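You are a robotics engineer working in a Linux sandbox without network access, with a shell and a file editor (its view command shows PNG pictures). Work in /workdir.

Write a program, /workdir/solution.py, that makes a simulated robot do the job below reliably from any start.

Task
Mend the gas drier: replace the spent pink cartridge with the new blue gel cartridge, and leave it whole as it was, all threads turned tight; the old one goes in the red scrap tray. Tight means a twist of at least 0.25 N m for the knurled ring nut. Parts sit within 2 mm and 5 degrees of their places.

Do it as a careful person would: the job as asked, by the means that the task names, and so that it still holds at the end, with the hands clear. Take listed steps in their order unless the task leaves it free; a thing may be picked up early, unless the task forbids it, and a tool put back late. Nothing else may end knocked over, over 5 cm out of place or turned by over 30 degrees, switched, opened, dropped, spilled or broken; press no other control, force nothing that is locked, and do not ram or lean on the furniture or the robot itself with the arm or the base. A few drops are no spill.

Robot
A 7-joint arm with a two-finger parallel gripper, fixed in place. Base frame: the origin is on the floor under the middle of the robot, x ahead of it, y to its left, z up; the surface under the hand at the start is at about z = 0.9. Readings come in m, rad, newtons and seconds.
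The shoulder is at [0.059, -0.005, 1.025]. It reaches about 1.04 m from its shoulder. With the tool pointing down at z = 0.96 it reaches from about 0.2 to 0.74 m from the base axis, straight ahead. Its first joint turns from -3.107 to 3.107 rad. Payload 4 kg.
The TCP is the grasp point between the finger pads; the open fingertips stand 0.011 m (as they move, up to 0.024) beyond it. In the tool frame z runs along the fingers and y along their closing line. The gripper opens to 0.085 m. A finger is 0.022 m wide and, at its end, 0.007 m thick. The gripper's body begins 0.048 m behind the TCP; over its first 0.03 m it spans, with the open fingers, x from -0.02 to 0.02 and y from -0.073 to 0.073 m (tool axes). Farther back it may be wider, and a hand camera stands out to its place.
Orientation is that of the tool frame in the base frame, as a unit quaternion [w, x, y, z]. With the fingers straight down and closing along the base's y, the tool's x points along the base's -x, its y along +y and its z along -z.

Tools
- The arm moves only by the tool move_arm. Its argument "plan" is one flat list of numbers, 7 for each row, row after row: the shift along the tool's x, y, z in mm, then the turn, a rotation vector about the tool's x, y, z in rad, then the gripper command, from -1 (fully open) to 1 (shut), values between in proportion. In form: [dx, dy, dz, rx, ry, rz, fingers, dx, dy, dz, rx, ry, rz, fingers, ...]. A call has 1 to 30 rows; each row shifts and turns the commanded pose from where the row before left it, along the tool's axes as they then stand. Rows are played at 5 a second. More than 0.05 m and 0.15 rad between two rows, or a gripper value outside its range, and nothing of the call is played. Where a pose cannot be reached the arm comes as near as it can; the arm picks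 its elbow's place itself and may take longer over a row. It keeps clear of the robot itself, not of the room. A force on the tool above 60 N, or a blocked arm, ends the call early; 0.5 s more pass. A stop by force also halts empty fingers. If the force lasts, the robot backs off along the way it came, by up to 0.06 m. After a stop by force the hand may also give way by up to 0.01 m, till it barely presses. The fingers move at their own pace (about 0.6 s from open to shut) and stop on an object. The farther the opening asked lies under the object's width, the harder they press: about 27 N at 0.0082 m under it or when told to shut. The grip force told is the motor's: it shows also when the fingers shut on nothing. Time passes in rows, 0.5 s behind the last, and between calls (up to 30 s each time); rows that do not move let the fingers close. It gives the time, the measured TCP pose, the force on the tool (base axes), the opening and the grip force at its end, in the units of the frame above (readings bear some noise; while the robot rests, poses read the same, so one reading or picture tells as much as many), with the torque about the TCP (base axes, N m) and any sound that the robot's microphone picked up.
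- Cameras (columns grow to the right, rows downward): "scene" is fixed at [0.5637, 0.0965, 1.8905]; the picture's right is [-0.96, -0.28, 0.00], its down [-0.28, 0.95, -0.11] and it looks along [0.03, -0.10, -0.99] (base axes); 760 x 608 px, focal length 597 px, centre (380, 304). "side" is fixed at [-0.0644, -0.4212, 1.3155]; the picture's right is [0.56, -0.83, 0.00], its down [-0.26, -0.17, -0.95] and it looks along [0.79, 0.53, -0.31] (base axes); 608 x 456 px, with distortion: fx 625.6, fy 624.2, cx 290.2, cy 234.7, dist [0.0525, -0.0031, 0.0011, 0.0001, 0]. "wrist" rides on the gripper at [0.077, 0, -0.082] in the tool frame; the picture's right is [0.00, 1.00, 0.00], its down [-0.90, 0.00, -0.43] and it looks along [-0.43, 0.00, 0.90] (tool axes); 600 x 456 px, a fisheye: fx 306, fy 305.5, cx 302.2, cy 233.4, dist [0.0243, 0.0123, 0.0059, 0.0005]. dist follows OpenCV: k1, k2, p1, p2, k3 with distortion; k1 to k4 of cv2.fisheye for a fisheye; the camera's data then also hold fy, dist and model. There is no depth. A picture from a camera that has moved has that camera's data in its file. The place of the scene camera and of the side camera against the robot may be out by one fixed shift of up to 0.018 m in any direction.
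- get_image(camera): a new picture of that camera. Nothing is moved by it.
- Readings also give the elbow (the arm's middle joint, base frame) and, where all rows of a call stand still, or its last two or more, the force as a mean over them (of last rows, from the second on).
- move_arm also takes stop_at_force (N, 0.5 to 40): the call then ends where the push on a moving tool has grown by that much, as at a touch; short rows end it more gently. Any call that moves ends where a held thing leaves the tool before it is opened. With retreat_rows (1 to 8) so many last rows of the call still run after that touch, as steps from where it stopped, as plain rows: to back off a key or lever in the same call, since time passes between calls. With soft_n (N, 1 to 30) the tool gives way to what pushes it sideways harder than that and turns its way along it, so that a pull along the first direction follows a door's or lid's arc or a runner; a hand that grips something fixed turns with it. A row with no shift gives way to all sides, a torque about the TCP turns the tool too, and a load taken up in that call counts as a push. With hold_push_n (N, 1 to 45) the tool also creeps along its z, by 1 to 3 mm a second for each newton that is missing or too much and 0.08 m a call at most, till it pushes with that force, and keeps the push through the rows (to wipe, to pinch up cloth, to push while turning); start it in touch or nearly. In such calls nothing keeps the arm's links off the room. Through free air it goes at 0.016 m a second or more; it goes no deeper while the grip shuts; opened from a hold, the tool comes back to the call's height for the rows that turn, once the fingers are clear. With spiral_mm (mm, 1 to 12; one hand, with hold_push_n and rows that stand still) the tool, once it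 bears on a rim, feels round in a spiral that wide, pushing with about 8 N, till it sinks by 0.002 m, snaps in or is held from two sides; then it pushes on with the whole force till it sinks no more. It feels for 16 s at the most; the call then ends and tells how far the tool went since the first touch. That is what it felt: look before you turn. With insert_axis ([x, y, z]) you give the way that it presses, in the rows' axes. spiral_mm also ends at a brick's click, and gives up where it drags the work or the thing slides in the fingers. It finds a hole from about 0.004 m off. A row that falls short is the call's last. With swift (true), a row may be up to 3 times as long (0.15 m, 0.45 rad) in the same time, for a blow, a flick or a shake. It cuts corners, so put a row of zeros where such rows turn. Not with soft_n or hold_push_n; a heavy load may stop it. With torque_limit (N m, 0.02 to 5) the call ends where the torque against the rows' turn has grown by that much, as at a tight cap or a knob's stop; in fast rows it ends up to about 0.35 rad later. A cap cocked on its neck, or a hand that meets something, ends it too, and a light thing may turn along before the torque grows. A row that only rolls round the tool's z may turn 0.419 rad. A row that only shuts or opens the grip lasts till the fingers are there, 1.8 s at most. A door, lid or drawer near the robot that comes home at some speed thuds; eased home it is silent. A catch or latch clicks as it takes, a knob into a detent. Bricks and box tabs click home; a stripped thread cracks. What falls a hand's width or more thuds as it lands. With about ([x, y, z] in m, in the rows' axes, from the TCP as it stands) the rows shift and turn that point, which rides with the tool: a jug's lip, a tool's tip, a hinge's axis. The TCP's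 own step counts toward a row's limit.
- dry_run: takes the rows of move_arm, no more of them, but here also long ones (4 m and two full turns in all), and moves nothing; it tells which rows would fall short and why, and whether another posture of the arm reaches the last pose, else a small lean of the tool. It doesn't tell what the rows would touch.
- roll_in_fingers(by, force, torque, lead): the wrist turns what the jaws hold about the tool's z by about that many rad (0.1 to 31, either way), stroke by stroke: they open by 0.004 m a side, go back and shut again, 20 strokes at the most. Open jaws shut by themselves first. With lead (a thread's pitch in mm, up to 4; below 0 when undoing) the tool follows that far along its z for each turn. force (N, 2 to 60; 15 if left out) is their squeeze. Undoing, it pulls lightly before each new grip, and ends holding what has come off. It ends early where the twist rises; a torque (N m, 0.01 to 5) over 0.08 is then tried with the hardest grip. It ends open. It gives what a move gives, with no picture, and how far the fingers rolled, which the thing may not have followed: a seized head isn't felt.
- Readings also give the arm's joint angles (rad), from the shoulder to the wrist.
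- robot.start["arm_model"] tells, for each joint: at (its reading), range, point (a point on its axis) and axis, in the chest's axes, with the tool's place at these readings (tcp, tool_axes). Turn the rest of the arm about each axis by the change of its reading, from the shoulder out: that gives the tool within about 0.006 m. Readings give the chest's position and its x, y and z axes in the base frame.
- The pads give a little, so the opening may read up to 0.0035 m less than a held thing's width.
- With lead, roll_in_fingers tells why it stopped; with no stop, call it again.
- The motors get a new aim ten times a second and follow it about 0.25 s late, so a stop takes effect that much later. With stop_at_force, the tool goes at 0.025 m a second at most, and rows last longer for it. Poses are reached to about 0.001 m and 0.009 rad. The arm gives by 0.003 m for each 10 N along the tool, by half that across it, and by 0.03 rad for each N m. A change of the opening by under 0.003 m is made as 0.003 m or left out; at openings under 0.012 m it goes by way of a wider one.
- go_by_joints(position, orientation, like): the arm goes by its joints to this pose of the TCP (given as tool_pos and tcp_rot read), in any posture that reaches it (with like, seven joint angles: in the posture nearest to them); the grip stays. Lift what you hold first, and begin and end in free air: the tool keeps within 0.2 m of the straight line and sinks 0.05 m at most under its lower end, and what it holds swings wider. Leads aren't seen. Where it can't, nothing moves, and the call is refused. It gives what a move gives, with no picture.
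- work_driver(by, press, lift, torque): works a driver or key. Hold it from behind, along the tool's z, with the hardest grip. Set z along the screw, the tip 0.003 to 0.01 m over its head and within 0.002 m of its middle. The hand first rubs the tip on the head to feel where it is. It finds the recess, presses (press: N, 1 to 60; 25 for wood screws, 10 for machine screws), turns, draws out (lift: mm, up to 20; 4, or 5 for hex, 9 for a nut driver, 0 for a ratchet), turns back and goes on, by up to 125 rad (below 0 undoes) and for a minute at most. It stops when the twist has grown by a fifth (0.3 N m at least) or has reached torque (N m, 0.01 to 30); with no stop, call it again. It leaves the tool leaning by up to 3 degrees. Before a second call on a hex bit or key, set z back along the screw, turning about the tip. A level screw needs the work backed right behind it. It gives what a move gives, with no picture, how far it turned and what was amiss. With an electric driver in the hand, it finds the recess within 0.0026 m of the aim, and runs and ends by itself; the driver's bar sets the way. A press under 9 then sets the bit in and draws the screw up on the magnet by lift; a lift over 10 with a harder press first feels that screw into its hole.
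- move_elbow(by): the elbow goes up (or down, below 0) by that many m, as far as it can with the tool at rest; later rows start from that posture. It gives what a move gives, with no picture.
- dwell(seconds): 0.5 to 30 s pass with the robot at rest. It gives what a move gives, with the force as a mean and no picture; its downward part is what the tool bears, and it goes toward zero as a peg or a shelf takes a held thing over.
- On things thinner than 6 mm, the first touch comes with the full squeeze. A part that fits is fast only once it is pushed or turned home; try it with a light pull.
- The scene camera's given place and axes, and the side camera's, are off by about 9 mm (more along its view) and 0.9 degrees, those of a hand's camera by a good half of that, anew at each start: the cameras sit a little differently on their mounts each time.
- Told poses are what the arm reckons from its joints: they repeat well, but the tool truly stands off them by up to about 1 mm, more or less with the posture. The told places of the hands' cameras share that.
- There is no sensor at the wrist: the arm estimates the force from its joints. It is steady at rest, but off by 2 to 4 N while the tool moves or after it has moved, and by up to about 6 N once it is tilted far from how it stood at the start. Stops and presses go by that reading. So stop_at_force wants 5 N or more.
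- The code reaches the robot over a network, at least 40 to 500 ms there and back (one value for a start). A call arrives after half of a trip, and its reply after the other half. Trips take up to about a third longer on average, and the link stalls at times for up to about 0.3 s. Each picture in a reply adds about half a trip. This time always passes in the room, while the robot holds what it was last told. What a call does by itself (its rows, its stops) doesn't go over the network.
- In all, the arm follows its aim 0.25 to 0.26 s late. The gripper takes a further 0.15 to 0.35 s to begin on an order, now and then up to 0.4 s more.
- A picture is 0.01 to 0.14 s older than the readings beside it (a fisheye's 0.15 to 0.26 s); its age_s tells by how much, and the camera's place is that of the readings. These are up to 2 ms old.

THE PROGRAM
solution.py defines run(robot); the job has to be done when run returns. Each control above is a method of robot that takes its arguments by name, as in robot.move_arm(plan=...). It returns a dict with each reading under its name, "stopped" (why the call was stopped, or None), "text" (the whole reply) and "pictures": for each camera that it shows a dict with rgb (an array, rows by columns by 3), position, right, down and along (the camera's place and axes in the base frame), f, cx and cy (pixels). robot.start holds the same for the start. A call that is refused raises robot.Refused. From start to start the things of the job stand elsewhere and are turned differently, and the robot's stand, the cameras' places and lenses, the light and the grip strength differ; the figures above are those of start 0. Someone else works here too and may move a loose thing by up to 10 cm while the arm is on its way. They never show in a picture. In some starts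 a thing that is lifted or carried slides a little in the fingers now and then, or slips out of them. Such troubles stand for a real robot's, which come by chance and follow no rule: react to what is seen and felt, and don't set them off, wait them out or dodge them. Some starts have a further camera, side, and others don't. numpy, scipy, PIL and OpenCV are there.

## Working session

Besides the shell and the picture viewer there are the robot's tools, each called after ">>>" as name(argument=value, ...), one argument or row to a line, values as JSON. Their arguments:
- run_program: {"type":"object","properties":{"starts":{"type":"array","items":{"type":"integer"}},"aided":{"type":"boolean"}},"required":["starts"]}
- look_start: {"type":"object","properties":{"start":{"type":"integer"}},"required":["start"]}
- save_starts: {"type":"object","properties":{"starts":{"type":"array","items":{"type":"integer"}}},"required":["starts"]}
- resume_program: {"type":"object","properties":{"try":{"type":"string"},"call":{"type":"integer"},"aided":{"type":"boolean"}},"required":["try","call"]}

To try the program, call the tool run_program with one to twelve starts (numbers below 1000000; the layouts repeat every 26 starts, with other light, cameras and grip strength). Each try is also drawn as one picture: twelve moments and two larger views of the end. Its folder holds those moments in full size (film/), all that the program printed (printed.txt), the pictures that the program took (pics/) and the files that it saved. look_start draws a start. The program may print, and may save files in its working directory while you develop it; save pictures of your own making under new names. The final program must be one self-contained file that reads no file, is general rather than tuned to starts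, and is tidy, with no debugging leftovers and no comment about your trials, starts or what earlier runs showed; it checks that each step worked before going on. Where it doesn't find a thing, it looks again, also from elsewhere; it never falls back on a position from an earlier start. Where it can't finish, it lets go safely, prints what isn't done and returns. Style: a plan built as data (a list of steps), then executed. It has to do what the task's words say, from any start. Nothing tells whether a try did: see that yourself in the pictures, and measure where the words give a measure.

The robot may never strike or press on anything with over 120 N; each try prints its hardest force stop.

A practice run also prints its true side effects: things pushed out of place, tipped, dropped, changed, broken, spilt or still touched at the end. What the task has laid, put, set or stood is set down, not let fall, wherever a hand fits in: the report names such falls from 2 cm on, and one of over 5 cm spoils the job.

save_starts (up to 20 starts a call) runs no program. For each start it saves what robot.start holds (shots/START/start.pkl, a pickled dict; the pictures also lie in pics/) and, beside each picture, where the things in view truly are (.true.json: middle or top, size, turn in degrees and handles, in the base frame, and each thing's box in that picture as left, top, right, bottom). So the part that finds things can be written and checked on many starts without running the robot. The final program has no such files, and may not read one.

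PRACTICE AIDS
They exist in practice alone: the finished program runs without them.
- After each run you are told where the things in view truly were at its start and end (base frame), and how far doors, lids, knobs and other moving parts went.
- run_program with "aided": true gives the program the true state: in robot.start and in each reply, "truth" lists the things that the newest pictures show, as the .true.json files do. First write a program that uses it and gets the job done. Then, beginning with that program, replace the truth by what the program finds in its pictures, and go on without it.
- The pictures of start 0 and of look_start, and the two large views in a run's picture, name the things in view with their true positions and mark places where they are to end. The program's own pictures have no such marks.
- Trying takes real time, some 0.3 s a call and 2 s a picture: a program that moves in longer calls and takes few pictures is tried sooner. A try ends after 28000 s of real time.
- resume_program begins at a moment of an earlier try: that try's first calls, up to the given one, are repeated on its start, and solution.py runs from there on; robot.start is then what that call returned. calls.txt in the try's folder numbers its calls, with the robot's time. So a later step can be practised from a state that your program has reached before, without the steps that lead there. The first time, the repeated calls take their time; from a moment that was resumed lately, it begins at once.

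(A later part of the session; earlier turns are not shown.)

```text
truly, at the end (base frame, m): gas drier base middle [0.612, 0.0, 0.926], turned -25.0 degrees; blue gel cartridge middle [0.686, -0.282, 0.942], turned -51.0 degrees; dust cap middle [0.63, -0.008, 1.02], turned -25.0 degrees; guard bell middle [0.63, -0.008, 0.993], turned -25.0 degrees; knurled ring nut middle [0.63, -0.008, 0.948], turned -25.0 degrees; spent pink cartridge middle [0.63, -0.008, 0.978], turned -25.0 degrees; scrap top [0.784, 0.267, 0.904], turned -110.0 degrees; leaflet middle [1.002, -0.094, 1.033], turned -106.0 degrees
ase=0.52 J=[2.14, -0.988, 1.841, 1.274, 1.199, 1.166, -0.661] o=0.0299 ["stopped in row 10: the force on the tool changed by as much as was asked; the commanded pose now lies on the row's line, as far along as the tool got"]
HELD set [ -0.  -1. -26.] 0 0.0299
  go t=50.0 [ 0.6863 -0.2813  1.09  ] h=-24 l=25 e=[-0.2 -0.6  0. ] ease=0.66 J=[2.213, -0.887, 1.773, 0.979, 1.093, 1.41, -0.478] o=0.0853 
  go t=51.4 [ 0.686 -0.282  1.09 ] h=-24 l=25 e=[-0.4  0.4  0. ] ease=0.66 J=[2.203, -0.885, 1.766, 0.991, 1.091, 1.401, -0.475] o=0.0853 
BLUE [ 0.686 -0.282  0.943] [ 0.685 -0.282  0.942] 0
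  go t=53.1 [ 0.685 -0.282  1.04 ] h=-24 l=25 e=[ 0.4 -0.5 -0.3] ease=0.73 J=[2.159, -0.925, 1.785, 1.131, 1.124, 1.295, -0.553] o=0.0853 
BLUE [ 0.685 -0.282  0.942] [ 0.685 -0.282  0.942] 0
  go t=54.5 [ 0.685 -0.282  1.015] h=-24 l=25 e=[-0.1  0.1  0.1] ease=0.66 J=[2.149, -0.944, 1.803, 1.192, 1.148, 1.246, -0.6] o=0.0853 
BLUE [ 0.685 -0.282  0.942] [ 0.685 -0.282  0.942] 0
  go t=56.8 [ 0.685 -0.282  0.969] h=-24 l=25 e=[-0.2  0.1 -0.5] ease=0.54 J=[2.133, -0.986, 1.841, 1.285, 1.199, 1.157, -0.667] o=0.0853 
grip 0.0299 43.5
HELD grip [  1.  -1. -25.] 0 0.0299
  go t=59.7 [ 0.685 -0.282  1.   ] h=-24 l=25 e=[-0.3  0.2 -0.1] ease=0.62 J=[2.145, -0.958, 1.815, 1.218, 1.162, 1.223, -0.609] o=0.0299 
HELD lift [  0.  -1. -26.] 0 0.0299
  go t=61.7 [ 0.685 -0.282  1.125] h=-24 l=25 e=[ 0.9 -0.3  0. ] ease=0.54 J=[2.26, -0.864, 1.77, 0.853, 1.082, 1.494, -0.407] o=0.0299 
HELD lift [  0.  -1. -26.] 0 0.0299
  go t=64.7 [ 0.63  -0.008  1.125] h=-1 l=25 e=[0.7 0.4 0.1] ease=0.82 J=[2.316, -0.689, 1.585, 1.361, 0.949, 1.367, -0.625] o=0.0299 
HELD carry [  0.  -0. -26.] 0 0.0299
  go t=67.8 [ 0.685 -0.282  1.125] h=-24 l=25 e=[ 0.  -0.6 -0.3] ease=0.54 J=[2.244, -0.855, 1.775, 0.881, 1.07, 1.47, -0.415] o=0.0299 
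HELD carry [  1.  -1. -26.] 1 0.0299
  go t=69.8 [ 0.685 -0.282  0.99 ] h=-24 l=25 e=[-0.2  1.1  0.5] ease=0.59 J=[2.142, -0.96, 1.833, 1.243, 1.162, 1.192, -0.632] o=0.0299 
HELD lower [  1.  -1. -26.] 0 0.0299
  go t=72.7 [ 0.685 -0.282  0.96 ] h=-24 l=25 e=[0.2 0.7 8.3] ease=0.51 J=[2.14, -0.983, 1.852, 1.276, 1.187, 1.157, -0.653] o=0.0299 ["stopped in row 12: the force on the tool changed by as much as was asked; the commanded pose now lies on the row's line, as far along as the tool got"]
HELD set [  1.  -1. -25.] 0 0.0299
  go t=76.5 [ 0.6852 -0.2812  1.09  ] h=-24 l=25 e=[ 0.2 -0.3  0.8] ease=0.66 J=[2.213, -0.881, 1.782, 0.979, 1.08, 1.408, -0.469] o=0.0853

start 5: the program ran to its end; ended at 81 s after 53 calls; force stops 0; side effects: none; picture: runs/011_start5/film.png
truly, at the start (base frame, m): gas drier base middle [0.461, 0.063, 0.926], turned -61.0 degrees; blue gel cartridge middle [0.642, -0.111, 0.942], turned 39.0 degrees; dust cap middle [0.471, 0.046, 1.02], turned -61.0 degrees; guard bell middle [0.471, 0.046, 0.993], turned -61.0 degrees; knurled ring nut middle [0.471, 0.046, 0.948], turned -61.0 degrees; spent pink cartridge middle [0.471, 0.046, 0.978], turned -61.0 degrees; scrap top [0.683, 0.239, 0.904], turned -84.0 degrees
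truly, at the end (base frame, m): gas drier base middle [0.461, 0.063, 0.926], turned -61.0 degrees; blue gel cartridge middle [0.642, -0.11, 0.942], turned 39.0 degrees; dust cap middle [0.471, 0.046, 1.02], turned -61.0 degrees; guard bell middle [0.471, 0.046, 0.993], turned -61.0 degrees; knurled ring nut middle [0.471, 0.046, 0.948], turned -61.0 degrees; spent pink cartridge middle [0.471, 0.046, 0.978], turned -61.0 degrees; scrap top [0.683, 0.239, 0.904], turned -84.0 degrees; leaflet middle [0.866, 0.087, 1.033], turned -90.0 degrees; red scrap tray middle [0.683, 0.239, 0.917], turned -84.0 degrees
 0.5  9.7] ease=0.35 J=[0.407, 0.583, 0.944, 1.644, -0.775, 0.799, 0.625] o=0.0297 ["stopped in row 10: the force on the tool changed by as much as was asked; the commanded pose now lies on the row's line, as far along as the tool got"]
HELD set [  1.  -1. -27.] 0 0.0297
  go t=52.5 [ 0.6416 -0.1104  1.09  ] h=-11 l=25 e=[-0.4 -0.3  0. ] ease=0.73 J=[0.454, 0.492, 1.063, 1.386, -0.611, 1.105, 0.447] o=0.0851 
  go t=53.9 [ 0.642 -0.111  1.09 ] h=-11 l=25 e=[-0.3 -0.5 -0.3] ease=0.73 J=[0.45, 0.494, 1.063, 1.384, -0.613, 1.107, 0.449] o=0.0851 
BLUE [ 0.642 -0.111  0.943] [ 0.641 -0.111  0.942] 0
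  go t=55.8 [ 0.641 -0.111  1.04 ] h=-11 l=25 e=[0.  0.2 0. ] ease=0.58 J=[0.438, 0.522, 1.016, 1.499, -0.654, 0.981, 0.492] o=0.0851 
BLUE [ 0.641 -0.111  0.942] [ 0.641 -0.111  0.942] 0
  go t=57.7 [ 0.641 -0.111  1.015] h=-11 l=25 e=[ 0.3  0.  -0.1] ease=0.51 J=[0.431, 0.538, 0.986, 1.56, -0.682, 0.901, 0.527] o=0.0851 
BLUE [ 0.641 -0.111  0.942] [ 0.641 -0.111  0.942] 0
  go t=60.1 [ 0.641 -0.111  0.969] h=-11 l=25 e=[ 0.1 -0.4 -0.3] ease=0.38 J=[0.401, 0.581, 0.935, 1.648, -0.771, 0.794, 0.625] o=0.0851 
grip 0.0297 22.2
HELD grip [ -0.   0. -27.] 0 0.0297
  go t=63.2 [ 0.641 -0.111  1.   ] h=-11 l=25 e=[ 0.   0.2 -0.4] ease=0.47 J=[0.415, 0.55, 0.967, 1.587, -0.714, 0.874, 0.565] o=0.0297 
HELD lift [  0.   1. -26.] 0 0.0297
  go t=65.3 [ 0.641 -0.111  1.125] h=-11 l=25 e=[-0.1 -0.1  0. ] ease=0.84 J=[0.424, 0.475, 1.052, 1.281, -0.578, 1.206, 0.401] o=0.0297 
HELD lift [  0.   0. -26.] 0 0.0297
  go t=68.3 [0.471 0.046 1.125] h=6 l=25 e=[ 0.2  0.1 -0.3] ease=0.76 J=[1.248, -0.183, 0.96, 1.792, 0.253, 1.028, -0.236] o=0.0297 
HELD carry [ -0.  -0. -27.] 0 0.0297
  go t=71.4 [ 0.641 -0.111  1.125] h=-11 l=25 e=[-0.5  0.2 -0.1] ease=0.84 J=[0.442, 0.48, 1.075, 1.283, -0.581, 1.208, 0.403] o=0.0297 
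HELD carry [  1.  -0. -27.] 0 0.0297
  go t=73.5 [ 0.641 -0.111  0.99 ] h=-11 l=25 e=[-0.2  0.4  0. ] ease=0.44 J=[0.422, 0.565, 0.977, 1.609, -0.745, 0.855, 0.592] o=0.0297 
HELD lower [  0.   1. -26.] 0 0.0297
  go t=76.7 [ 0.641 -0.111  0.96 ] h=-11 l=25 e=[ 0.4 -0.3  8.9] ease=0.35 J=[0.4, 0.585, 0.939, 1.642, -0.777, 0.803, 0.623] o=0.0297 ["stopped in row 12: the force on the tool changed by as much as was asked; the commanded pose now lies on the row's line, as far along as the tool got"]
HELD set [  1.   0. -26.] 0 0.0297
  go t=80.4 [ 0.6415 -0.1108  1.09  ] h=-11 l=25 e=[0.2 0.3 0.5] ease=0.73 J=[0.449, 0.492, 1.058, 1.381, -0.606, 1.108, 0.431] o=0.0851

start 7: the program ran to its end; ended at 80 s after 53 calls; force stops 0; side effects: none; picture: runs/011_start7/film.png
truly, at the start (base frame, m): gas drier base middle [0.619, 0.247, 0.926], turned -67.0 degrees; blue gel cartridge middle [0.694, 0.051, 0.942], turned 132.0 degrees; dust cap middle [0.627, 0.228, 1.02], turned -67.0 degrees; guard bell middle [0.627, 0.228, 0.993], turned -67.0 degrees; knurled ring nut middle [0.627, 0.228, 0.948], turned -67.0 degrees; spent pink cartridge middle [0.627, 0.228, 0.978], turned -67.0 degrees; scrap top [0.461, 0.535, 0.904], turned -50.0 degrees
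truly, at the end (base frame, m): gas drier base middle [0.619, 0.247, 0.926], turned -67.0 degrees; blue gel cartridge middle [0.694, 0.048, 0.942], turned 131.0 degrees; dust cap middle [0.627, 0.228, 1.02], turned -67.0 degrees; guard bell middle [0.627, 0.228, 0.993], turned -67.0 degrees; knurled ring nut middle [0.627, 0.228, 0.948], turned -67.0 degrees; spent pink cartridge middle [0.627, 0.228, 0.978], turned -67.0 degrees; scrap top [0.461, 0.535, 0.904], turned -50.0 degrees
 0.  -1. -27.] 0 0.0295
  go t=48.1 [0.694 0.051 0.96 ] h=5 l=25 e=[ 0.  -0.5  9.6] ease=0.42 J=[0.384, 0.579, 0.503, 1.471, -0.442, 0.747, 0.333] o=0.0295 ["stopped in row 11: the force on the tool changed by as much as was asked; the commanded pose now lies on the row's line, as far along as the tool got"]
HELD set [  0.  -1. -27.] 0 0.0295
  go t=52.0 [0.694  0.0507 1.09  ] h=4 l=25 e=[-0.5  0.6 -0.1] ease=0.79 J=[0.391, 0.497, 0.548, 1.206, -0.347, 1.077, 0.225] o=0.0853 
  go t=53.5 [0.694 0.05  1.09 ] h=5 l=25 e=[ 0.   0.3 -0.3] ease=0.79 J=[0.387, 0.499, 0.548, 1.204, -0.347, 1.077, 0.227] o=0.0853 
BLUE [0.694 0.05  0.943] [0.694 0.049 0.942] 0
  go t=55.4 [0.694 0.049 1.04 ] h=4 l=25 e=[-0.1  0.1 -0.3] ease=0.64 J=[0.384, 0.52, 0.522, 1.33, -0.367, 0.932, 0.26] o=0.0853 
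BLUE [0.694 0.049 0.942] [0.694 0.049 0.942] 0
  go t=57.3 [0.694 0.049 1.015] h=4 l=25 e=[ 0.  -0.6  0. ] ease=0.57 J=[0.391, 0.539, 0.531, 1.386, -0.401, 0.867, 0.293] o=0.0853 
BLUE [0.694 0.049 0.942] [0.694 0.049 0.942] 0
  go t=59.8 [0.694 0.049 0.969] h=4 l=25 e=[ 0.3 -0.3  0.1] ease=0.44 J=[0.374, 0.578, 0.49, 1.471, -0.435, 0.745, 0.33] o=0.0853 
grip 0.0295 22.8
HELD grip [ -0.  -1. -27.] 0 0.0295
  go t=63.0 [0.694 0.049 1.   ] h=4 l=25 e=[0.4 0.5 0.5] ease=0.53 J=[0.382, 0.55, 0.51, 1.414, -0.403, 0.826, 0.297] o=0.0295 
HELD lift [ -0.  -1. -27.] 0 0.0295
  go t=65.0 [0.694 0.049 1.125] h=4 l=25 e=[-0.7 -0.3 -0.5] ease=0.78 J=[0.382, 0.494, 0.569, 1.103, -0.349, 1.183, 0.215] o=0.0295 
HELD lift [ -0.  -1. -28.] 0 0.0295
  go t=67.8 [0.627 0.228 1.125] h=22 l=25 e=[-1.3  0.   0.8] ease=0.86 J=[0.668, 0.417, 0.485, 1.201, -0.274, 1.138, 0.187] o=0.0295 
HELD carry [  0.  -1. -27.] 1 0.0295
  go t=70.5 [0.694 0.049 1.125] h=4 l=25 e=[-0.4 -0.2  0.3] ease=0.78 J=[0.389, 0.489, 0.578, 1.112, -0.353, 1.173, 0.222] o=0.0295 
HELD carry [  0.  -1. -27.] 0 0.0295
  go t=72.5 [0.694 0.049 0.99 ] h=4 l=25 e=[-0.1  0.1 -0.3] ease=0.50 J=[0.374, 0.555, 0.496, 1.438, -0.414, 0.796, 0.312] o=0.0295 
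HELD lower [  0.  -1. -27.] 0 0.0295
  go t=75.6 [0.694 0.049 0.96 ] h=4 l=25 e=[ 0.2 -0.1  9.6] ease=0.42 J=[0.37, 0.578, 0.483, 1.464, -0.419, 0.749, 0.314] o=0.0295 ["stopped in row 10: the force on the tool changed by as much as was asked; the commanded pose now lies on the row's line, as far along as the tool got"]
HELD set [ -0.  -1. -27.] 0 0.0295
  go t=79.3 [0.6941 0.0488 1.09  ] h=4 l=25 e=[ 0.2 -0.6 -0.3] ease=0.80 J=[0.374, 0.499, 0.527, 1.197, -0.33, 1.08, 0.213] o=0.0853

start 15: the program ran to its end; ended at 74 s after 53 calls; force stops 0; side effects: none; picture: runs/011_start15/film.png
truly, at the start (base frame, m): gas drier base middle [0.324, -0.358, 0.926], turned -158.0 degrees; blue gel cartridge middle [0.349, -0.583, 0.942], turned 98.0 degrees; dust cap middle [0.305, -0.366, 1.02], turned -158.0 degrees; guard bell middle [0.305, -0.366, 0.993], turned -158.0 degrees; knurled ring nut middle [0.305, -0.366, 0.948], turned -158.0 degrees; spent pink cartridge middle [0.305, -0.366, 0.978], turned -158.0 degrees; scrap top [0.574, -0.275, 0.904], turned -119.0 degrees; red scrap tray middle [0.574, -0.275, 0.917], turned -119.0 degrees
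truly, at the end (base frame, m): gas drier base middle [0.324, -0.358, 0.926], turned -158.0 degrees; blue gel cartridge middle [0.348, -0.584, 0.942], turned 101.0 degrees; dust cap middle [0.305, -0.366, 1.02], turned -158.0 degrees; guard bell middle [0.305, -0.366, 0.993], turned -158.0 degrees; knurled ring nut middle [0.305, -0.366, 0.948], turned -158.0 degrees; spent pink cartridge middle [0.305, -0.366, 0.978], turned -158.0 degrees; scrap top [0.574, -0.275, 0.904], turned -119.0 degrees; leaflet middle [0.586, -0.7, 1.033], turned -124.0 degrees; red scrap tray middle [0.574, -0.275, 0.917], turned -119.0 degrees
=0.45 J=[-0.969, 0.579, 0.239, 1.398, -0.209, 0.747, 0.152] o=0.0296 ["stopped in row 10: the force on the tool changed by as much as was asked; the commanded pose now lies on the row's line, as far along as the tool got"]
HELD set [ -0.   0. -33.] 0 0.0296
  go t=47.8 [ 0.3494 -0.5828  1.09  ] h=-64 l=25 e=[-0.6  0.3  0. ] ease=0.81 J=[-0.963, 0.511, 0.271, 1.138, -0.178, 1.073, 0.11] o=0.0846 
  go t=49.2 [ 0.349 -0.583  1.09 ] h=-64 l=25 e=[-0.3 -0.5 -0.1] ease=0.82 J=[-0.965, 0.515, 0.271, 1.134, -0.178, 1.073, 0.112] o=0.0846 
BLUE [ 0.349 -0.583  0.943] [ 0.349 -0.583  0.942] 0
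  go t=51.0 [ 0.349 -0.583  1.04 ] h=-64 l=25 e=[ 0.5  0.2 -0.5] ease=0.67 J=[-0.96, 0.532, 0.262, 1.267, -0.188, 0.925, 0.127] o=0.0846 
BLUE [ 0.349 -0.583  0.942] [ 0.349 -0.583  0.942] 0
  go t=52.5 [ 0.349 -0.583  1.015] h=-64 l=25 e=[0.2 0.8 0.2] ease=0.60 J=[-0.962, 0.546, 0.257, 1.323, -0.195, 0.855, 0.136] o=0.0846 
BLUE [ 0.349 -0.583  0.942] [ 0.349 -0.583  0.942] 0
  go t=54.9 [ 0.349 -0.583  0.969] h=-64 l=25 e=[ 0.4 -0.1 -0.1] ease=0.47 J=[-0.979, 0.588, 0.234, 1.401, -0.225, 0.74, 0.166] o=0.0846 
grip 0.0296 44.9
HELD grip [  1.   0. -27.] 0 0.0296
  go t=58.0 [ 0.349 -0.583  1.   ] h=-64 l=25 e=[-0.5 -0.5 -0.1] ease=0.56 J=[-0.97, 0.559, 0.246, 1.353, -0.208, 0.812, 0.155] o=0.0296 
HELD lift [  1.  -0. -27.] 1 0.0296
  go t=60.0 [ 0.349 -0.583  1.125] h=-64 l=25 e=[ 0.1 -0.4 -0.3] ease=0.72 J=[-0.972, 0.511, 0.276, 1.026, -0.182, 1.182, 0.11] o=0.0296 
HELD lift [ -0.  -1. -27.] 1 0.0296
  go t=62.7 [ 0.305 -0.366  1.125] h=-56 l=25 e=[ 0.5 -0.2  0.7] ease=0.76 J=[-0.756, -0.007, 0.227, 1.7, 0.0, 1.019, -0.002] o=0.0296 
HELD carry [  1.   0. -27.] 0 0.0296
  go t=65.5 [ 0.349 -0.583  1.125] h=-64 l=25 e=[1.  0.1 0.6] ease=0.72 J=[-0.955, 0.513, 0.309, 1.026, -0.201, 1.187, 0.117] o=0.0296 
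HELD carry [  0.  -0. -27.] 0 0.0296
  go t=67.5 [ 0.349 -0.583  0.99 ] h=-64 l=25 e=[-0.7 -0.4  0.8] ease=0.53 J=[-0.948, 0.567, 0.279, 1.37, -0.232, 0.792, 0.171] o=0.0296 
HELD lower [  1.  -1. -27.] 1 0.0296
  go t=70.5 [ 0.349 -0.583  0.96 ] h=-64 l=25 e=[-0.2 -0.3  9.5] ease=0.45 J=[-0.948, 0.588, 0.274, 1.405, -0.237, 0.738, 0.178] o=0.0296 ["stopped in row 11: the force on the tool changed by as much as was asked; the commanded pose now lies on the row's line, as far along as the tool got"]
HELD set [  0.   0. -27.] 1 0.0296
  go t=74.1 [ 0.3487 -0.5832  1.09  ] h=-64 l=25 e=[-0.2  0.1  0.2] ease=0.82 J=[-0.949, 0.515, 0.304, 1.136, -0.206, 1.079, 0.131] o=0.0846

start 16: the program ran to its end; ended at 78 s after 54 calls; force stops 0; side effects: none; picture: runs/011_start16/film.png
truly, at the start (base frame, m): gas drier base middle [0.671, -0.162, 0.926], turned -80.0 degrees; blue gel cartridge middle [0.477, -0.125, 0.942], turned -73.0 degrees; dust cap middle [0.674, -0.181, 1.02], turned -80.0 degrees; guard bell middle [0.674, -0.181, 0.993], turned -80.0 degrees; knurled ring nut middle [0.674, -0.181, 0.948], turned -80.0 degrees; spent pink cartridge middle [0.674, -0.181, 0.978], turned -80.0 degrees; scrap top [0.56, 0.096, 0.904], turned -63.0 degrees; red scrap tray middle [0.56, 0.096, 0.917], turned -63.0 degrees
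truly, at the end (base frame, m): gas drier base middle [0.671, -0.162, 0.926], turned -80.0 degrees; blue gel cartridge middle [0.478, -0.125, 0.942], turned -73.0 degrees; dust cap middle [0.674, -0.181, 1.02], turned -80.0 degrees; guard bell middle [0.674, -0.181, 0.993], turned -80.0 degrees; knurled ring nut middle [0.674, -0.181, 0.948], turned -80.0 degrees; spent pink cartridge middle [0.674, -0.181, 0.978], turned -80.0 degrees; scrap top [0.56, 0.096, 0.904], turned -63.0 degrees; red scrap tray middle [0.56, 0.096, 0.917], turned -63.0 degrees
8] ease=0.32 J=[2.03, -0.318, 1.976, 2.073, 0.874, 0.78, -1.306] o=0.0295 ["stopped in row 11: the force on the tool changed by as much as was asked; the commanded pose now lies on the row's line, as far along as the tool got"]
HELD set [  0.   0. -27.] 0 0.0295
  go t=51.6 [ 0.4779 -0.1252  1.09  ] h=-42 l=25 e=[-0.4 -0.2 -0.3] ease=0.73 J=[1.609, -0.169, 1.585, 1.801, 0.529, 1.051, -0.922] o=0.0853 
  go t=53.0 [ 0.478 -0.125  1.09 ] h=-42 l=25 e=[-0.5 -0.4 -0.3] ease=0.74 J=[1.609, -0.169, 1.587, 1.801, 0.529, 1.051, -0.922] o=0.0853 
BLUE [ 0.478 -0.125  0.943] [ 0.478 -0.126  0.942] 0
  go t=54.8 [ 0.478 -0.126  1.04 ] h=-42 l=25 e=[0.1 0.2 0.3] ease=0.58 J=[1.798, -0.218, 1.765, 1.92, 0.635, 0.93, -1.045] o=0.0853 
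BLUE [ 0.478 -0.126  0.942] [ 0.478 -0.126  0.942] 0
  go t=56.3 [ 0.478 -0.126  1.015] h=-42 l=25 e=[-0.1  0.4 -0.3] ease=0.50 J=[1.881, -0.251, 1.838, 1.979, 0.712, 0.874, -1.131] o=0.0853 
BLUE [ 0.478 -0.126  0.942] [ 0.478 -0.126  0.942] 0
  go t=58.6 [ 0.478 -0.126  0.969] h=-42 l=25 e=[0.7 0.  0.3] ease=0.35 J=[2.032, -0.325, 1.976, 2.07, 0.88, 0.787, -1.309] o=0.0853 
grip 0.0295 39.8
HELD grip [ -0.   0. -26.] 0 0.0295
  go t=62.1 [ 0.478 -0.126  1.   ] h=-42 l=25 e=[-0.1  0.2  0. ] ease=0.45 J=[1.943, -0.264, 1.901, 2.012, 0.752, 0.836, -1.182] o=0.0295 
HELD lift [ -1.   1. -27.] 0 0.0295
  go t=64.1 [ 0.478 -0.126  1.125] h=-42 l=25 e=[-0.6  0.4 -0.4] ease=0.84 J=[1.508, -0.133, 1.508, 1.703, 0.457, 1.138, -0.841] o=0.0295 
HELD lift [ -0.   1. -27.] 0 0.0295
  go t=66.6 [ 0.674 -0.181  1.125] h=-16 l=25 e=[-0.1 -1.1  0.2] ease=0.76 J=[2.269, -0.71, 1.887, 1.087, 0.866, 1.349, -0.449] o=0.0295 
HELD carry [ -1.   1. -26.] 0 0.0295
  go t=69.2 [ 0.478 -0.126  1.125] h=-42 l=25 e=[ 0.   0.1 -0.2] ease=0.84 J=[1.525, -0.159, 1.496, 1.703, 0.49, 1.152, -0.862] o=0.0295 
HELD carry [ -1.   1. -27.] 0 0.0295
  go t=71.1 [ 0.478 -0.126  0.99 ] h=-42 l=25 e=[0.9 0.  0.2] ease=0.42 J=[1.979, -0.284, 1.93, 2.028, 0.794, 0.822, -1.223] o=0.0295 
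HELD lower [ -1.   0. -27.] 0 0.0295
  go t=74.0 [ 0.478 -0.126  0.96 ] h=-42 l=25 e=[0.9 0.8 9.4] ease=0.32 J=[2.044, -0.321, 1.988, 2.07, 0.876, 0.784, -1.311] o=0.0295 ["stopped in row 11: the force on the tool changed by as much as was asked; the commanded pose now lies on the row's line, as far along as the tool got"]
HELD set [ -1.   0. -26.] 0 0.0295
  go t=78.0 [ 0.4783 -0.1255  1.09  ] h=-42 l=25 e=[-0.3 -0.7  0.4] ease=0.74 J=[1.623, -0.157, 1.614, 1.796, 0.511, 1.049, -0.908] o=0.0853

start 18: the program ran to its end; ended at 106 s after 53 calls; force stops 0; side effects: none; picture: runs/011_start18/film.png
truly, at the start (base frame, m): gas drier base middle [0.508, 0.042, 0.926], turned -115.0 degrees; blue gel cartridge middle [0.812, 0.012, 0.942], turned -146.0 degrees; dust cap middle [0.499, 0.024, 1.02], turned -115.0 degrees; guard bell middle [0.499, 0.024, 0.993], turned -115.0 degrees; knurled ring nut middle [0.499, 0.024, 0.948], turned -115.0 degrees; spent pink cartridge middle [0.499, 0.024, 0.978], turned -115.0 degrees; scrap top [0.582, 0.316, 0.904], turned -112.0 degrees
truly, at the end (base frame, m): gas drier base middle [0.508, 0.042, 0.926], turned -115.0 degrees; blue gel cartridge middle [0.811, 0.013, 0.942], turned -147.0 degrees; dust cap middle [0.499, 0.024, 1.02], turned -115.0 degrees; guard bell middle [0.499, 0.024, 0.993], turned -115.0 degrees; knurled ring nut middle [0.499, 0.024, 0.948], turned -115.0 degrees; spent pink cartridge middle [0.499, 0.024, 0.978], turned -115.0 degrees; scrap top [0.582, 0.316, 0.904], turned -112.0 degrees; leaflet middle [1.043, 0.055, 1.033], turned -69.0 degrees; red scrap tray middle [0.582, 0.316, 0.917], turned -112.0 degrees
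=63.2 [0.812 0.012 0.96 ] h=1 l=25 e=[ 0.2 -0.2  8.6] ease=0.64 J=[-0.227, 0.923, -0.661, 0.895, 0.644, 1.04, -0.305] o=0.0295 ["stopped in row 12: the force on the tool changed by as much as was asked; the commanded pose now lies on the row's line, as far along as the tool got"]
HELD set [ -0.   0. -26.] 0 0.0295
  go t=68.0 [0.8122 0.0121 1.09  ] h=1 l=25 e=[-0.6 -0.1 -0.5] ease=0.22 J=[-0.131, 0.899, -0.656, 0.503, 0.586, 1.391, -0.162] o=0.0852 
  go t=69.8 [0.812 0.012 1.09 ] h=1 l=25 e=[-0.2 -0.   0.2] ease=0.22 J=[-0.127, 0.901, -0.656, 0.494, 0.586, 1.396, -0.159] o=0.0852 
BLUE [0.812 0.012 0.943] [0.812 0.012 0.942] 0
  go t=72.7 [0.812 0.012 1.04 ] h=1 l=25 e=[ 0.2  0.1 -0.5] ease=0.43 J=[-0.19, 0.897, -0.689, 0.705, 0.62, 1.232, -0.236] o=0.0852 
BLUE [0.812 0.012 0.942] [0.812 0.012 0.942] 0
  go t=75.2 [0.812 0.012 1.015] h=1 l=25 e=[ 0.  -0.3  0.5] ease=0.51 J=[-0.206, 0.901, -0.679, 0.782, 0.623, 1.161, -0.26] o=0.0852 
BLUE [0.812 0.012 0.942] [0.812 0.012 0.942] 0
  go t=78.7 [0.812 0.012 0.969] h=1 l=25 e=[ 0.3 -0.3 -0.5] ease=0.62 J=[-0.227, 0.922, -0.656, 0.897, 0.634, 1.037, -0.291] o=0.0852 
grip 0.0295 24.2
HELD grip [ -0.   0. -27.] 0 0.0295
  go t=82.5 [0.812 0.012 1.   ] h=1 l=25 e=[-0.1 -0.3  0.1] ease=0.55 J=[-0.211, 0.899, -0.658, 0.833, 0.616, 1.107, -0.271] o=0.0295 
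HELD lift [ -1.   0. -26.] 0 0.0295
  go t=85.1 [0.812 0.012 1.125] h=1 l=25 e=[-0.2  0.7 -0.6] ease=-0.03 J=[-0.061, 0.935, -0.625, 0.274, 0.583, 1.541, -0.087] o=0.0295 
HELD lift [ -1.   0. -26.] 0 0.0295
  go t=89.5 [0.499 0.024 1.125] h=3 l=25 e=[ 0.4  0.1 -0.2] ease=0.76 J=[-0.859, 0.023, -0.913, 1.688, 0.016, 1.0, 0.0] o=0.0295 
HELD carry [ -0.  -0. -27.] 0 0.0295
  go t=93.8 [0.812 0.012 1.125] h=1 l=25 e=[-0.7  0.1 -0.8] ease=-0.03 J=[-0.065, 0.941, -0.679, 0.272, 0.635, 1.548, -0.094] o=0.0295 
HELD carry [ -1.  -0. -26.] 0 0.0295
  go t=96.3 [0.812 0.012 0.99 ] h=1 l=25 e=[0.2 0.3 0.5] ease=0.57 J=[-0.229, 0.913, -0.696, 0.857, 0.661, 1.091, -0.298] o=0.0295 
HELD lower [ -1.  -0. -27.] 0 0.0295
  go t=100.5 [0.812 0.012 0.96 ] h=1 l=25 e=[ 0.1 -0.   8.9] ease=0.64 J=[-0.234, 0.922, -0.681, 0.906, 0.665, 1.037, -0.318] o=0.0295 ["stopped in row 12: the force on the tool changed by as much as was asked; the commanded pose now lies on the row's line, as far along as the tool got"]
HELD set [ -1.   0. -26.] 0 0.0295
  go t=104.9 [0.8121 0.012  1.09  ] h=1 l=25 e=[-0.6  0.2  0.4] ease=0.21 J=[-0.134, 0.899, -0.674, 0.508, 0.604, 1.389, -0.166] o=0.0847

start 19: the program ran to its end; ended at 78 s after 53 calls; force stops 0; side effects: none; picture: runs/011_start19/film.png
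truly, at the start (base frame, m): gas drier base middle [0.51, 0.296, 0.926], turned 24.0 degrees; blue gel cartridge middle [0.726, 0.177, 0.942], turned 62.0 degrees; dust cap middle [0.529, 0.304, 1.02], turned 24.0 degrees; guard bell middle [0.529, 0.304, 0.993], turned 24.0 degrees; knurled ring nut middle [0.529, 0.304, 0.948], turned 24.0 degrees; spent pink cartridge middle [0.529, 0.304, 0.978], turned 24.0 degrees; scrap top [0.577, 0.563, 0.904], turned -20.0 degrees
truly, at the end (base frame, m): gas drier base middle [0.51, 0.296, 0.926], turned 24.0 degrees; blue gel cartridge middle [0.726, 0.176, 0.942], turned 61.0 degrees; dust cap middle [0.529, 0.304, 1.02], turned 24.0 degrees; guard bell middle [0.529, 0.304, 0.993], turned 24.0 degrees; knurled ring nut middle [0.529, 0.304, 0.948], turned 24.0 degrees; spent pink cartridge middle [0.529, 0.304, 0.978], turned 24.0 degrees; scrap top [0.577, 0.563, 0.904], turned -20.0 degrees

  go t=45.9 [0.726 0.177 0.96 ] h=15 l=25 e=[ 0.5 -0.2  8.9] ease=0.52 J=[2.81, -1.112, 1.628, 1.264, 1.395, 1.319, -0.707] o=0.0301 ["stopped in row 10: the force on the tool changed by as much as was asked; the commanded pose now lies on the row's line, as far along as the tool got"]
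HELD set [ -1.  -1. -26.] 0 0.0301
  go t=49.6 [0.7264 0.177  1.09  ] h=15 l=25 e=[-0.4  0.4  0. ] ease=0.64 J=[2.896, -0.974, 1.578, 0.969, 1.279, 1.513, -0.52] o=0.0853 
  go t=51.0 [0.726 0.176 1.09 ] h=15 l=25 e=[-0.3  0.  -0.2] ease=0.64 J=[2.892, -0.972, 1.578, 0.974, 1.279, 1.513, -0.52] o=0.0853 
BLUE [0.726 0.176 0.943] [0.726 0.176 0.942] 0
  go t=52.9 [0.726 0.176 1.04 ] h=15 l=25 e=[-0.1 -0.2 -0.3] ease=0.74 J=[2.845, -1.023, 1.599, 1.115, 1.307, 1.421, -0.602] o=0.0853 
BLUE [0.726 0.176 0.942] [0.726 0.176 0.942] 0
  go t=54.6 [0.726 0.176 1.015] h=15 l=25 e=[0.5 0.3 0. ] ease=0.67 J=[2.831, -1.059, 1.595, 1.173, 1.346, 1.393, -0.642] o=0.0853 
BLUE [0.726 0.176 0.942] [0.726 0.176 0.942] 0
  go t=57.1 [0.726 0.176 0.969] h=15 l=25 e=[ 0.   0.3 -0.2] ease=0.54 J=[2.808, -1.108, 1.632, 1.267, 1.391, 1.316, -0.705] o=0.0853 
grip 0.0301 26.9
HELD grip [  0.  -1. -26.] 0 0.0301
  go t=60.2 [0.726 0.176 1.   ] h=15 l=25 e=[ 0.  -0.2  0.9] ease=0.63 J=[2.819, -1.072, 1.607, 1.203, 1.349, 1.363, -0.651] o=0.0301 
HELD lift [  0.   0. -27.] 0 0.0301
  go t=62.2 [0.726 0.176 1.125] h=15 l=25 e=[ 0.6  0.1 -0.4] ease=0.52 J=[2.941, -0.939, 1.581, 0.841, 1.258, 1.578, -0.438] o=0.0301 
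HELD lift [  0.  -0. -27.] 0 0.0301
  go t=65.3 [0.529 0.304 1.125] h=33 l=25 e=[ 0.1 -0.2  0.2] ease=0.81 J=[2.892, -0.812, 1.368, 1.401, 1.121, 1.506, -0.735] o=0.0301 
HELD carry [ -0.   0. -27.] 0 0.0301
  go t=68.4 [0.726 0.176 1.125] h=15 l=25 e=[ 0.6 -0.5 -0.2] ease=0.52 J=[2.941, -0.941, 1.574, 0.843, 1.265, 1.581, -0.443] o=0.0301 
HELD carry [  0.  -1. -27.] 0 0.0301
  go t=70.5 [0.726 0.176 0.99 ] h=15 l=25 e=[0.5 0.1 0.2] ease=0.60 J=[2.815, -1.086, 1.614, 1.223, 1.363, 1.347, -0.668] o=0.0301 
HELD lower [ -1.  -0. -27.] 0 0.0301
  go t=73.6 [0.726 0.176 0.96 ] h=15 l=25 e=[-0.2  0.   9.5] ease=0.52 J=[2.805, -1.105, 1.635, 1.271, 1.388, 1.309, -0.71] o=0.0301 ["stopped in row 11: the force on the tool changed by as much as was asked; the commanded pose now lies on the row's line, as far along as the tool got"]
HELD set [  0.   0. -27.] 0 0.0301
  go t=77.3 [0.726 0.176 1.09 ] h=14 l=25 e=[-0.3  0.1  0.2] ease=0.65 J=[2.894, -0.969, 1.587, 0.972, 1.274, 1.51, -0.52] o=0.0853

start 21: the program ran to its end; ended at 58 s after 41 calls; force stops 0; side effects: none; picture: runs/011_start21/film.png
truly, at the start (base frame, m): gas drier base middle [0.639, -0.078, 0.926], turned -146.0 degrees; blue gel cartridge middle [0.721, -0.366, 0.942], turned -27.0 degrees; dust cap middle [0.623, -0.089, 1.02], turned -146.0 degrees; guard bell middle [0.623, -0.089, 0.993], turned -146.0 degrees; knurled ring nut middle [0.623, -0.089, 0.948], turned -146.0 degrees; spent pink cartridge middle [0.623, -0.089, 0.978], turned -146.0 degrees; scrap top [0.557, 0.159, 0.904], turned -58.0 degrees; red scrap tray middle [0.557, 0.159, 0.917], turned -58.0 degrees
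truly, at the end (base frame, m): gas drier base middle [0.639, -0.078, 0.926], turned -146.0 degrees; blue gel cartridge middle [0.718, -0.374, 0.915], turned -117.0 degrees; dust cap middle [0.623, -0.089, 1.02], turned -146.0 degrees; guard bell middle [0.623, -0.089, 0.993], turned -146.0 degrees; knurled ring nut middle [0.623, -0.089, 0.948], turned -146.0 degrees; spent pink cartridge middle [0.623, -0.089, 0.978], turned -146.0 degrees; scrap top [0.557, 0.159, 0.904], turned -58.0 degrees
0.026] o=0.0852 
BLUE [ 0.721 -0.366  0.942] [ 0.721 -0.366  0.942] 0
  go t=28.5 [ 0.721 -0.366  1.015] h=-29 l=25 e=[0.4 0.2 0.4] ease=0.48 J=[-0.494, 0.831, 0.042, 0.78, -0.045, 1.094, 0.028] o=0.0852 
BLUE [ 0.721 -0.366  0.942] [ 0.721 -0.366  0.942] 0
  go t=30.9 [ 0.721 -0.366  0.969] h=-29 l=25 e=[-0.   0.1 -0.5] ease=0.60 J=[-0.487, 0.846, 0.047, 0.899, -0.042, 0.962, 0.021] o=0.0852 
grip 0.03 37.2
HELD grip [ -1.  -2. -25.] 0 0.03
  go t=34.5 [ 0.721 -0.366  1.   ] h=-29 l=25 e=[-0.1  0.2  0.2] ease=0.52 J=[-0.489, 0.833, 0.049, 0.826, -0.042, 1.049, 0.021] o=0.0292 
HELD lift [ -1.  -2. -57.] 0 0.0292
  go t=36.5 [ 0.721 -0.366  1.125] h=-29 l=25 e=[ 0.1 -0.7 -0.6] ease=-0.10 J=[-0.501, 0.942, 0.061, 0.19, -0.054, 1.574, 0.009] o=0.0292 
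HELD lift [ -1.  -2. -57.] 0 0.0292
  go t=39.9 [ 0.623 -0.089  1.125] h=-9 l=25 e=[0.3 0.4 0.6] ease=0.82 J=[-0.192, 0.3, -0.047, 1.34, 0.017, 1.058, -0.014] o=0.0296 
HELD carry [ 18.  -5. -57.] 28 0.0296
  go t=43.3 [ 0.721 -0.366  1.125] h=-29 l=25 e=[-0.1 -0.3 -1.7] ease=-0.10 J=[-0.499, 0.923, 0.073, 0.234, -0.07, 1.546, 0.014] o=0.0296 
HELD carry [ 15. -12. -56.] 28 0.0296
  go t=45.3 [ 0.721 -0.366  0.99 ] h=-29 l=25 e=[-0.1  0.4  9.7] ease=0.55 J=[-0.496, 0.82, 0.031, 0.855, -0.031, 1.014, 0.019] o=0.0296 
HELD lower [ 15. -11. -56.] 29 0.0296
  go t=47.0 [ 0.721 -0.366  0.96 ] h=-29 l=25 e=[-0.   0.3 38.8] ease=0.62 J=[-0.499, 0.84, 0.03, 0.812, -0.035, 1.061, 0.021] o=0.0292 ["stopped in row 5: the force on the tool changed by as much as was asked; the commanded pose now lies on the row's line, as far along as the tool got"]
HELD set [ 16. -12. -55.] 31 0.0292
  go t=50.4 [ 0.7207 -0.3659  1.09  ] h=-29 l=24 e=[ 0.3  0.1 -0.3] ease=0.13 J=[-0.496, 0.883, 0.045, 0.426, -0.037, 1.412, 0.005] o=0.0852 
  go t=51.8 [ 0.737 -0.378  1.09 ] h=-29 l=25 e=[ 0.1 -0.3 -0.2] ease=-0.10 J=[-0.51, 1.009, 0.045, 0.161, -0.049, 1.539, 0.005] o=0.0852 
BLUE [ 0.737 -0.378  0.944] [ 0.718 -0.374  0.915] 90
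  go t=53.6 [ 0.718 -0.374  1.04 ] h=-30 l=25 e=[ 0.2 -0.2  0.1] ease=0.39 J=[-0.51, 0.831, 0.037, 0.7, -0.04, 1.171, 0.024] o=0.0852 
BLUE [ 0.718 -0.374  0.915] [ 0.718 -0.374  0.915] 90
  go t=55.2 [ 0.718 -0.374  1.015] h=-30 l=25 e=[-0.5 -0.1  0.2] ease=0.47 J=[-0.51, 0.831, 0.035, 0.78, -0.04, 1.091, 0.026] o=0.0852 
BLUE [ 0.718 -0.374  0.915] [ 0.718 -0.374  0.915] 90
  go t=57.3 [ 0.7177 -0.374   1.09  ] h=-30 l=25 e=[ 0.5  0.  -0.4] ease=0.18 J=[-0.504, 0.864, 0.051, 0.475, -0.037, 1.367, 0.01] o=0.0852

start 24: the program ran to its end; ended at 78 s after 54 calls; force stops 0; side effects: none; picture: runs/011_start24/film.png
truly, at the start (base frame, m): gas drier base middle [0.681, -0.113, 0.926], turned -88.0 degrees; blue gel cartridge middle [0.546, -0.36, 0.942], turned 26.0 degrees; dust cap middle [0.682, -0.133, 1.02], turned -88.0 degrees; guard bell middle [0.682, -0.133, 0.993], turned -88.0 degrees; knurled ring nut middle [0.682, -0.133, 0.948], turned -88.0 degrees; spent pink cartridge middle [0.682, -0.133, 0.978], turned -88.0 degrees; scrap top [0.565, 0.115, 0.904], turned -119.0 degrees; red scrap tray middle [0.565, 0.115, 0.917], turned -119.0 degrees
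truly, at the end (base frame, m): gas drier base middle [0.681, -0.113, 0.926], turned -88.0 degrees; blue gel cartridge middle [0.546, -0.361, 0.942], turned 26.0 degrees; dust cap middle [0.682, -0.133, 1.02], turned -88.0 degrees; guard bell middle [0.682, -0.133, 0.993], turned -88.0 degrees; knurled ring nut middle [0.682, -0.133, 0.948], turned -88.0 degrees; spent pink cartridge middle [0.682, -0.133, 0.978], turned -88.0 degrees; scrap top [0.565, 0.115, 0.904], turned -119.0 degrees
J=[1.787, -0.778, 1.92, 1.604, 1.065, 0.962, -0.756] o=0.0299 ["stopped in row 10: the force on the tool changed by as much as was asked; the commanded pose now lies on the row's line, as far along as the tool got"]
HELD set [ -0.  -1. -27.] 0 0.0299
  go t=51.3 [ 0.5465 -0.3602  1.09  ] h=-36 l=25 e=[-0.5  0.1  0.6] ease=0.75 J=[1.784, -0.689, 1.791, 1.335, 0.901, 1.243, -0.564] o=0.0847 
  go t=52.7 [ 0.546 -0.361  1.09 ] h=-37 l=25 e=[-0.2 -0.3  0.6] ease=0.75 J=[1.784, -0.691, 1.792, 1.333, 0.901, 1.243, -0.562] o=0.0847 
BLUE [ 0.546 -0.361  0.943] [ 0.546 -0.361  0.942] 0
  go t=54.4 [ 0.546 -0.361  1.04 ] h=-37 l=25 e=[-0.1  0.  -0.6] ease=0.60 J=[1.772, -0.728, 1.829, 1.459, 0.956, 1.124, -0.637] o=0.0847 
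BLUE [ 0.546 -0.361  0.942] [ 0.546 -0.361  0.942] 0
  go t=55.9 [ 0.546 -0.361  1.015] h=-37 l=25 e=[ 0.4 -0.3  0. ] ease=0.53 J=[1.766, -0.749, 1.852, 1.513, 0.988, 1.063, -0.674] o=0.0847 
BLUE [ 0.546 -0.361  0.942] [ 0.546 -0.361  0.942] 0
  go t=58.1 [ 0.546 -0.361  0.969] h=-37 l=25 e=[0.3 0.6 0.2] ease=0.40 J=[1.791, -0.784, 1.918, 1.599, 1.066, 0.972, -0.764] o=0.0847 
grip 0.0299 33.9
HELD grip [ -0.  -1. -27.] 0 0.0299
  go t=61.6 [ 0.546 -0.361  1.   ] h=-37 l=25 e=[-0.3  0.  -0.2] ease=0.48 J=[1.773, -0.759, 1.871, 1.545, 1.016, 1.035, -0.702] o=0.0299 
HELD lift [  0.   0. -27.] 0 0.0299
  go t=63.6 [ 0.546 -0.361  1.125] h=-37 l=25 e=[-0.7 -0.2 -0.3] ease=0.86 J=[1.801, -0.674, 1.77, 1.237, 0.88, 1.328, -0.517] o=0.0299 
HELD lift [ -0.   0. -27.] 0 0.0299
  go t=66.5 [ 0.682 -0.133  1.125] h=-12 l=25 e=[-0.1  0.7  0.4] ease=0.78 J=[2.318, -0.74, 1.787, 1.114, 0.941, 1.379, -0.496] o=0.0299 
HELD carry [  0.  -1. -26.] 0 0.0299
  go t=69.4 [ 0.546 -0.361  1.125] h=-37 l=25 e=[-0.7 -0.4  1.3] ease=0.86 J=[1.803, -0.668, 1.775, 1.234, 0.873, 1.326, -0.51] o=0.0299 
HELD carry [ -0.  -1. -27.] 0 0.0299
  go t=71.3 [ 0.546 -0.361  0.99 ] h=-37 l=25 e=[ 0.4  0.  -0.5] ease=0.46 J=[1.778, -0.768, 1.887, 1.56, 1.028, 1.012, -0.719] o=0.0299 
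HELD lower [ -0.   0. -27.] 0 0.0299
  go t=74.0 [ 0.546 -0.361  0.96 ] h=-37 l=25 e=[ 0.3 -0.1  9.5] ease=0.37 J=[1.785, -0.785, 1.915, 1.597, 1.063, 0.969, -0.754] o=0.0299 ["stopped in row 10: the force on the tool changed by as much as was asked; the commanded pose now lies on the row's line, as far along as the tool got"]
HELD set [ -0.   0. -27.] 0 0.0299
  go t=77.5 [ 0.5462 -0.3612  1.09  ] h=-37 l=25 e=[ 0.7  0.9 -0.1] ease=0.75 J=[1.787, -0.691, 1.792, 1.337, 0.908, 1.243, -0.574] o=0.0853
```

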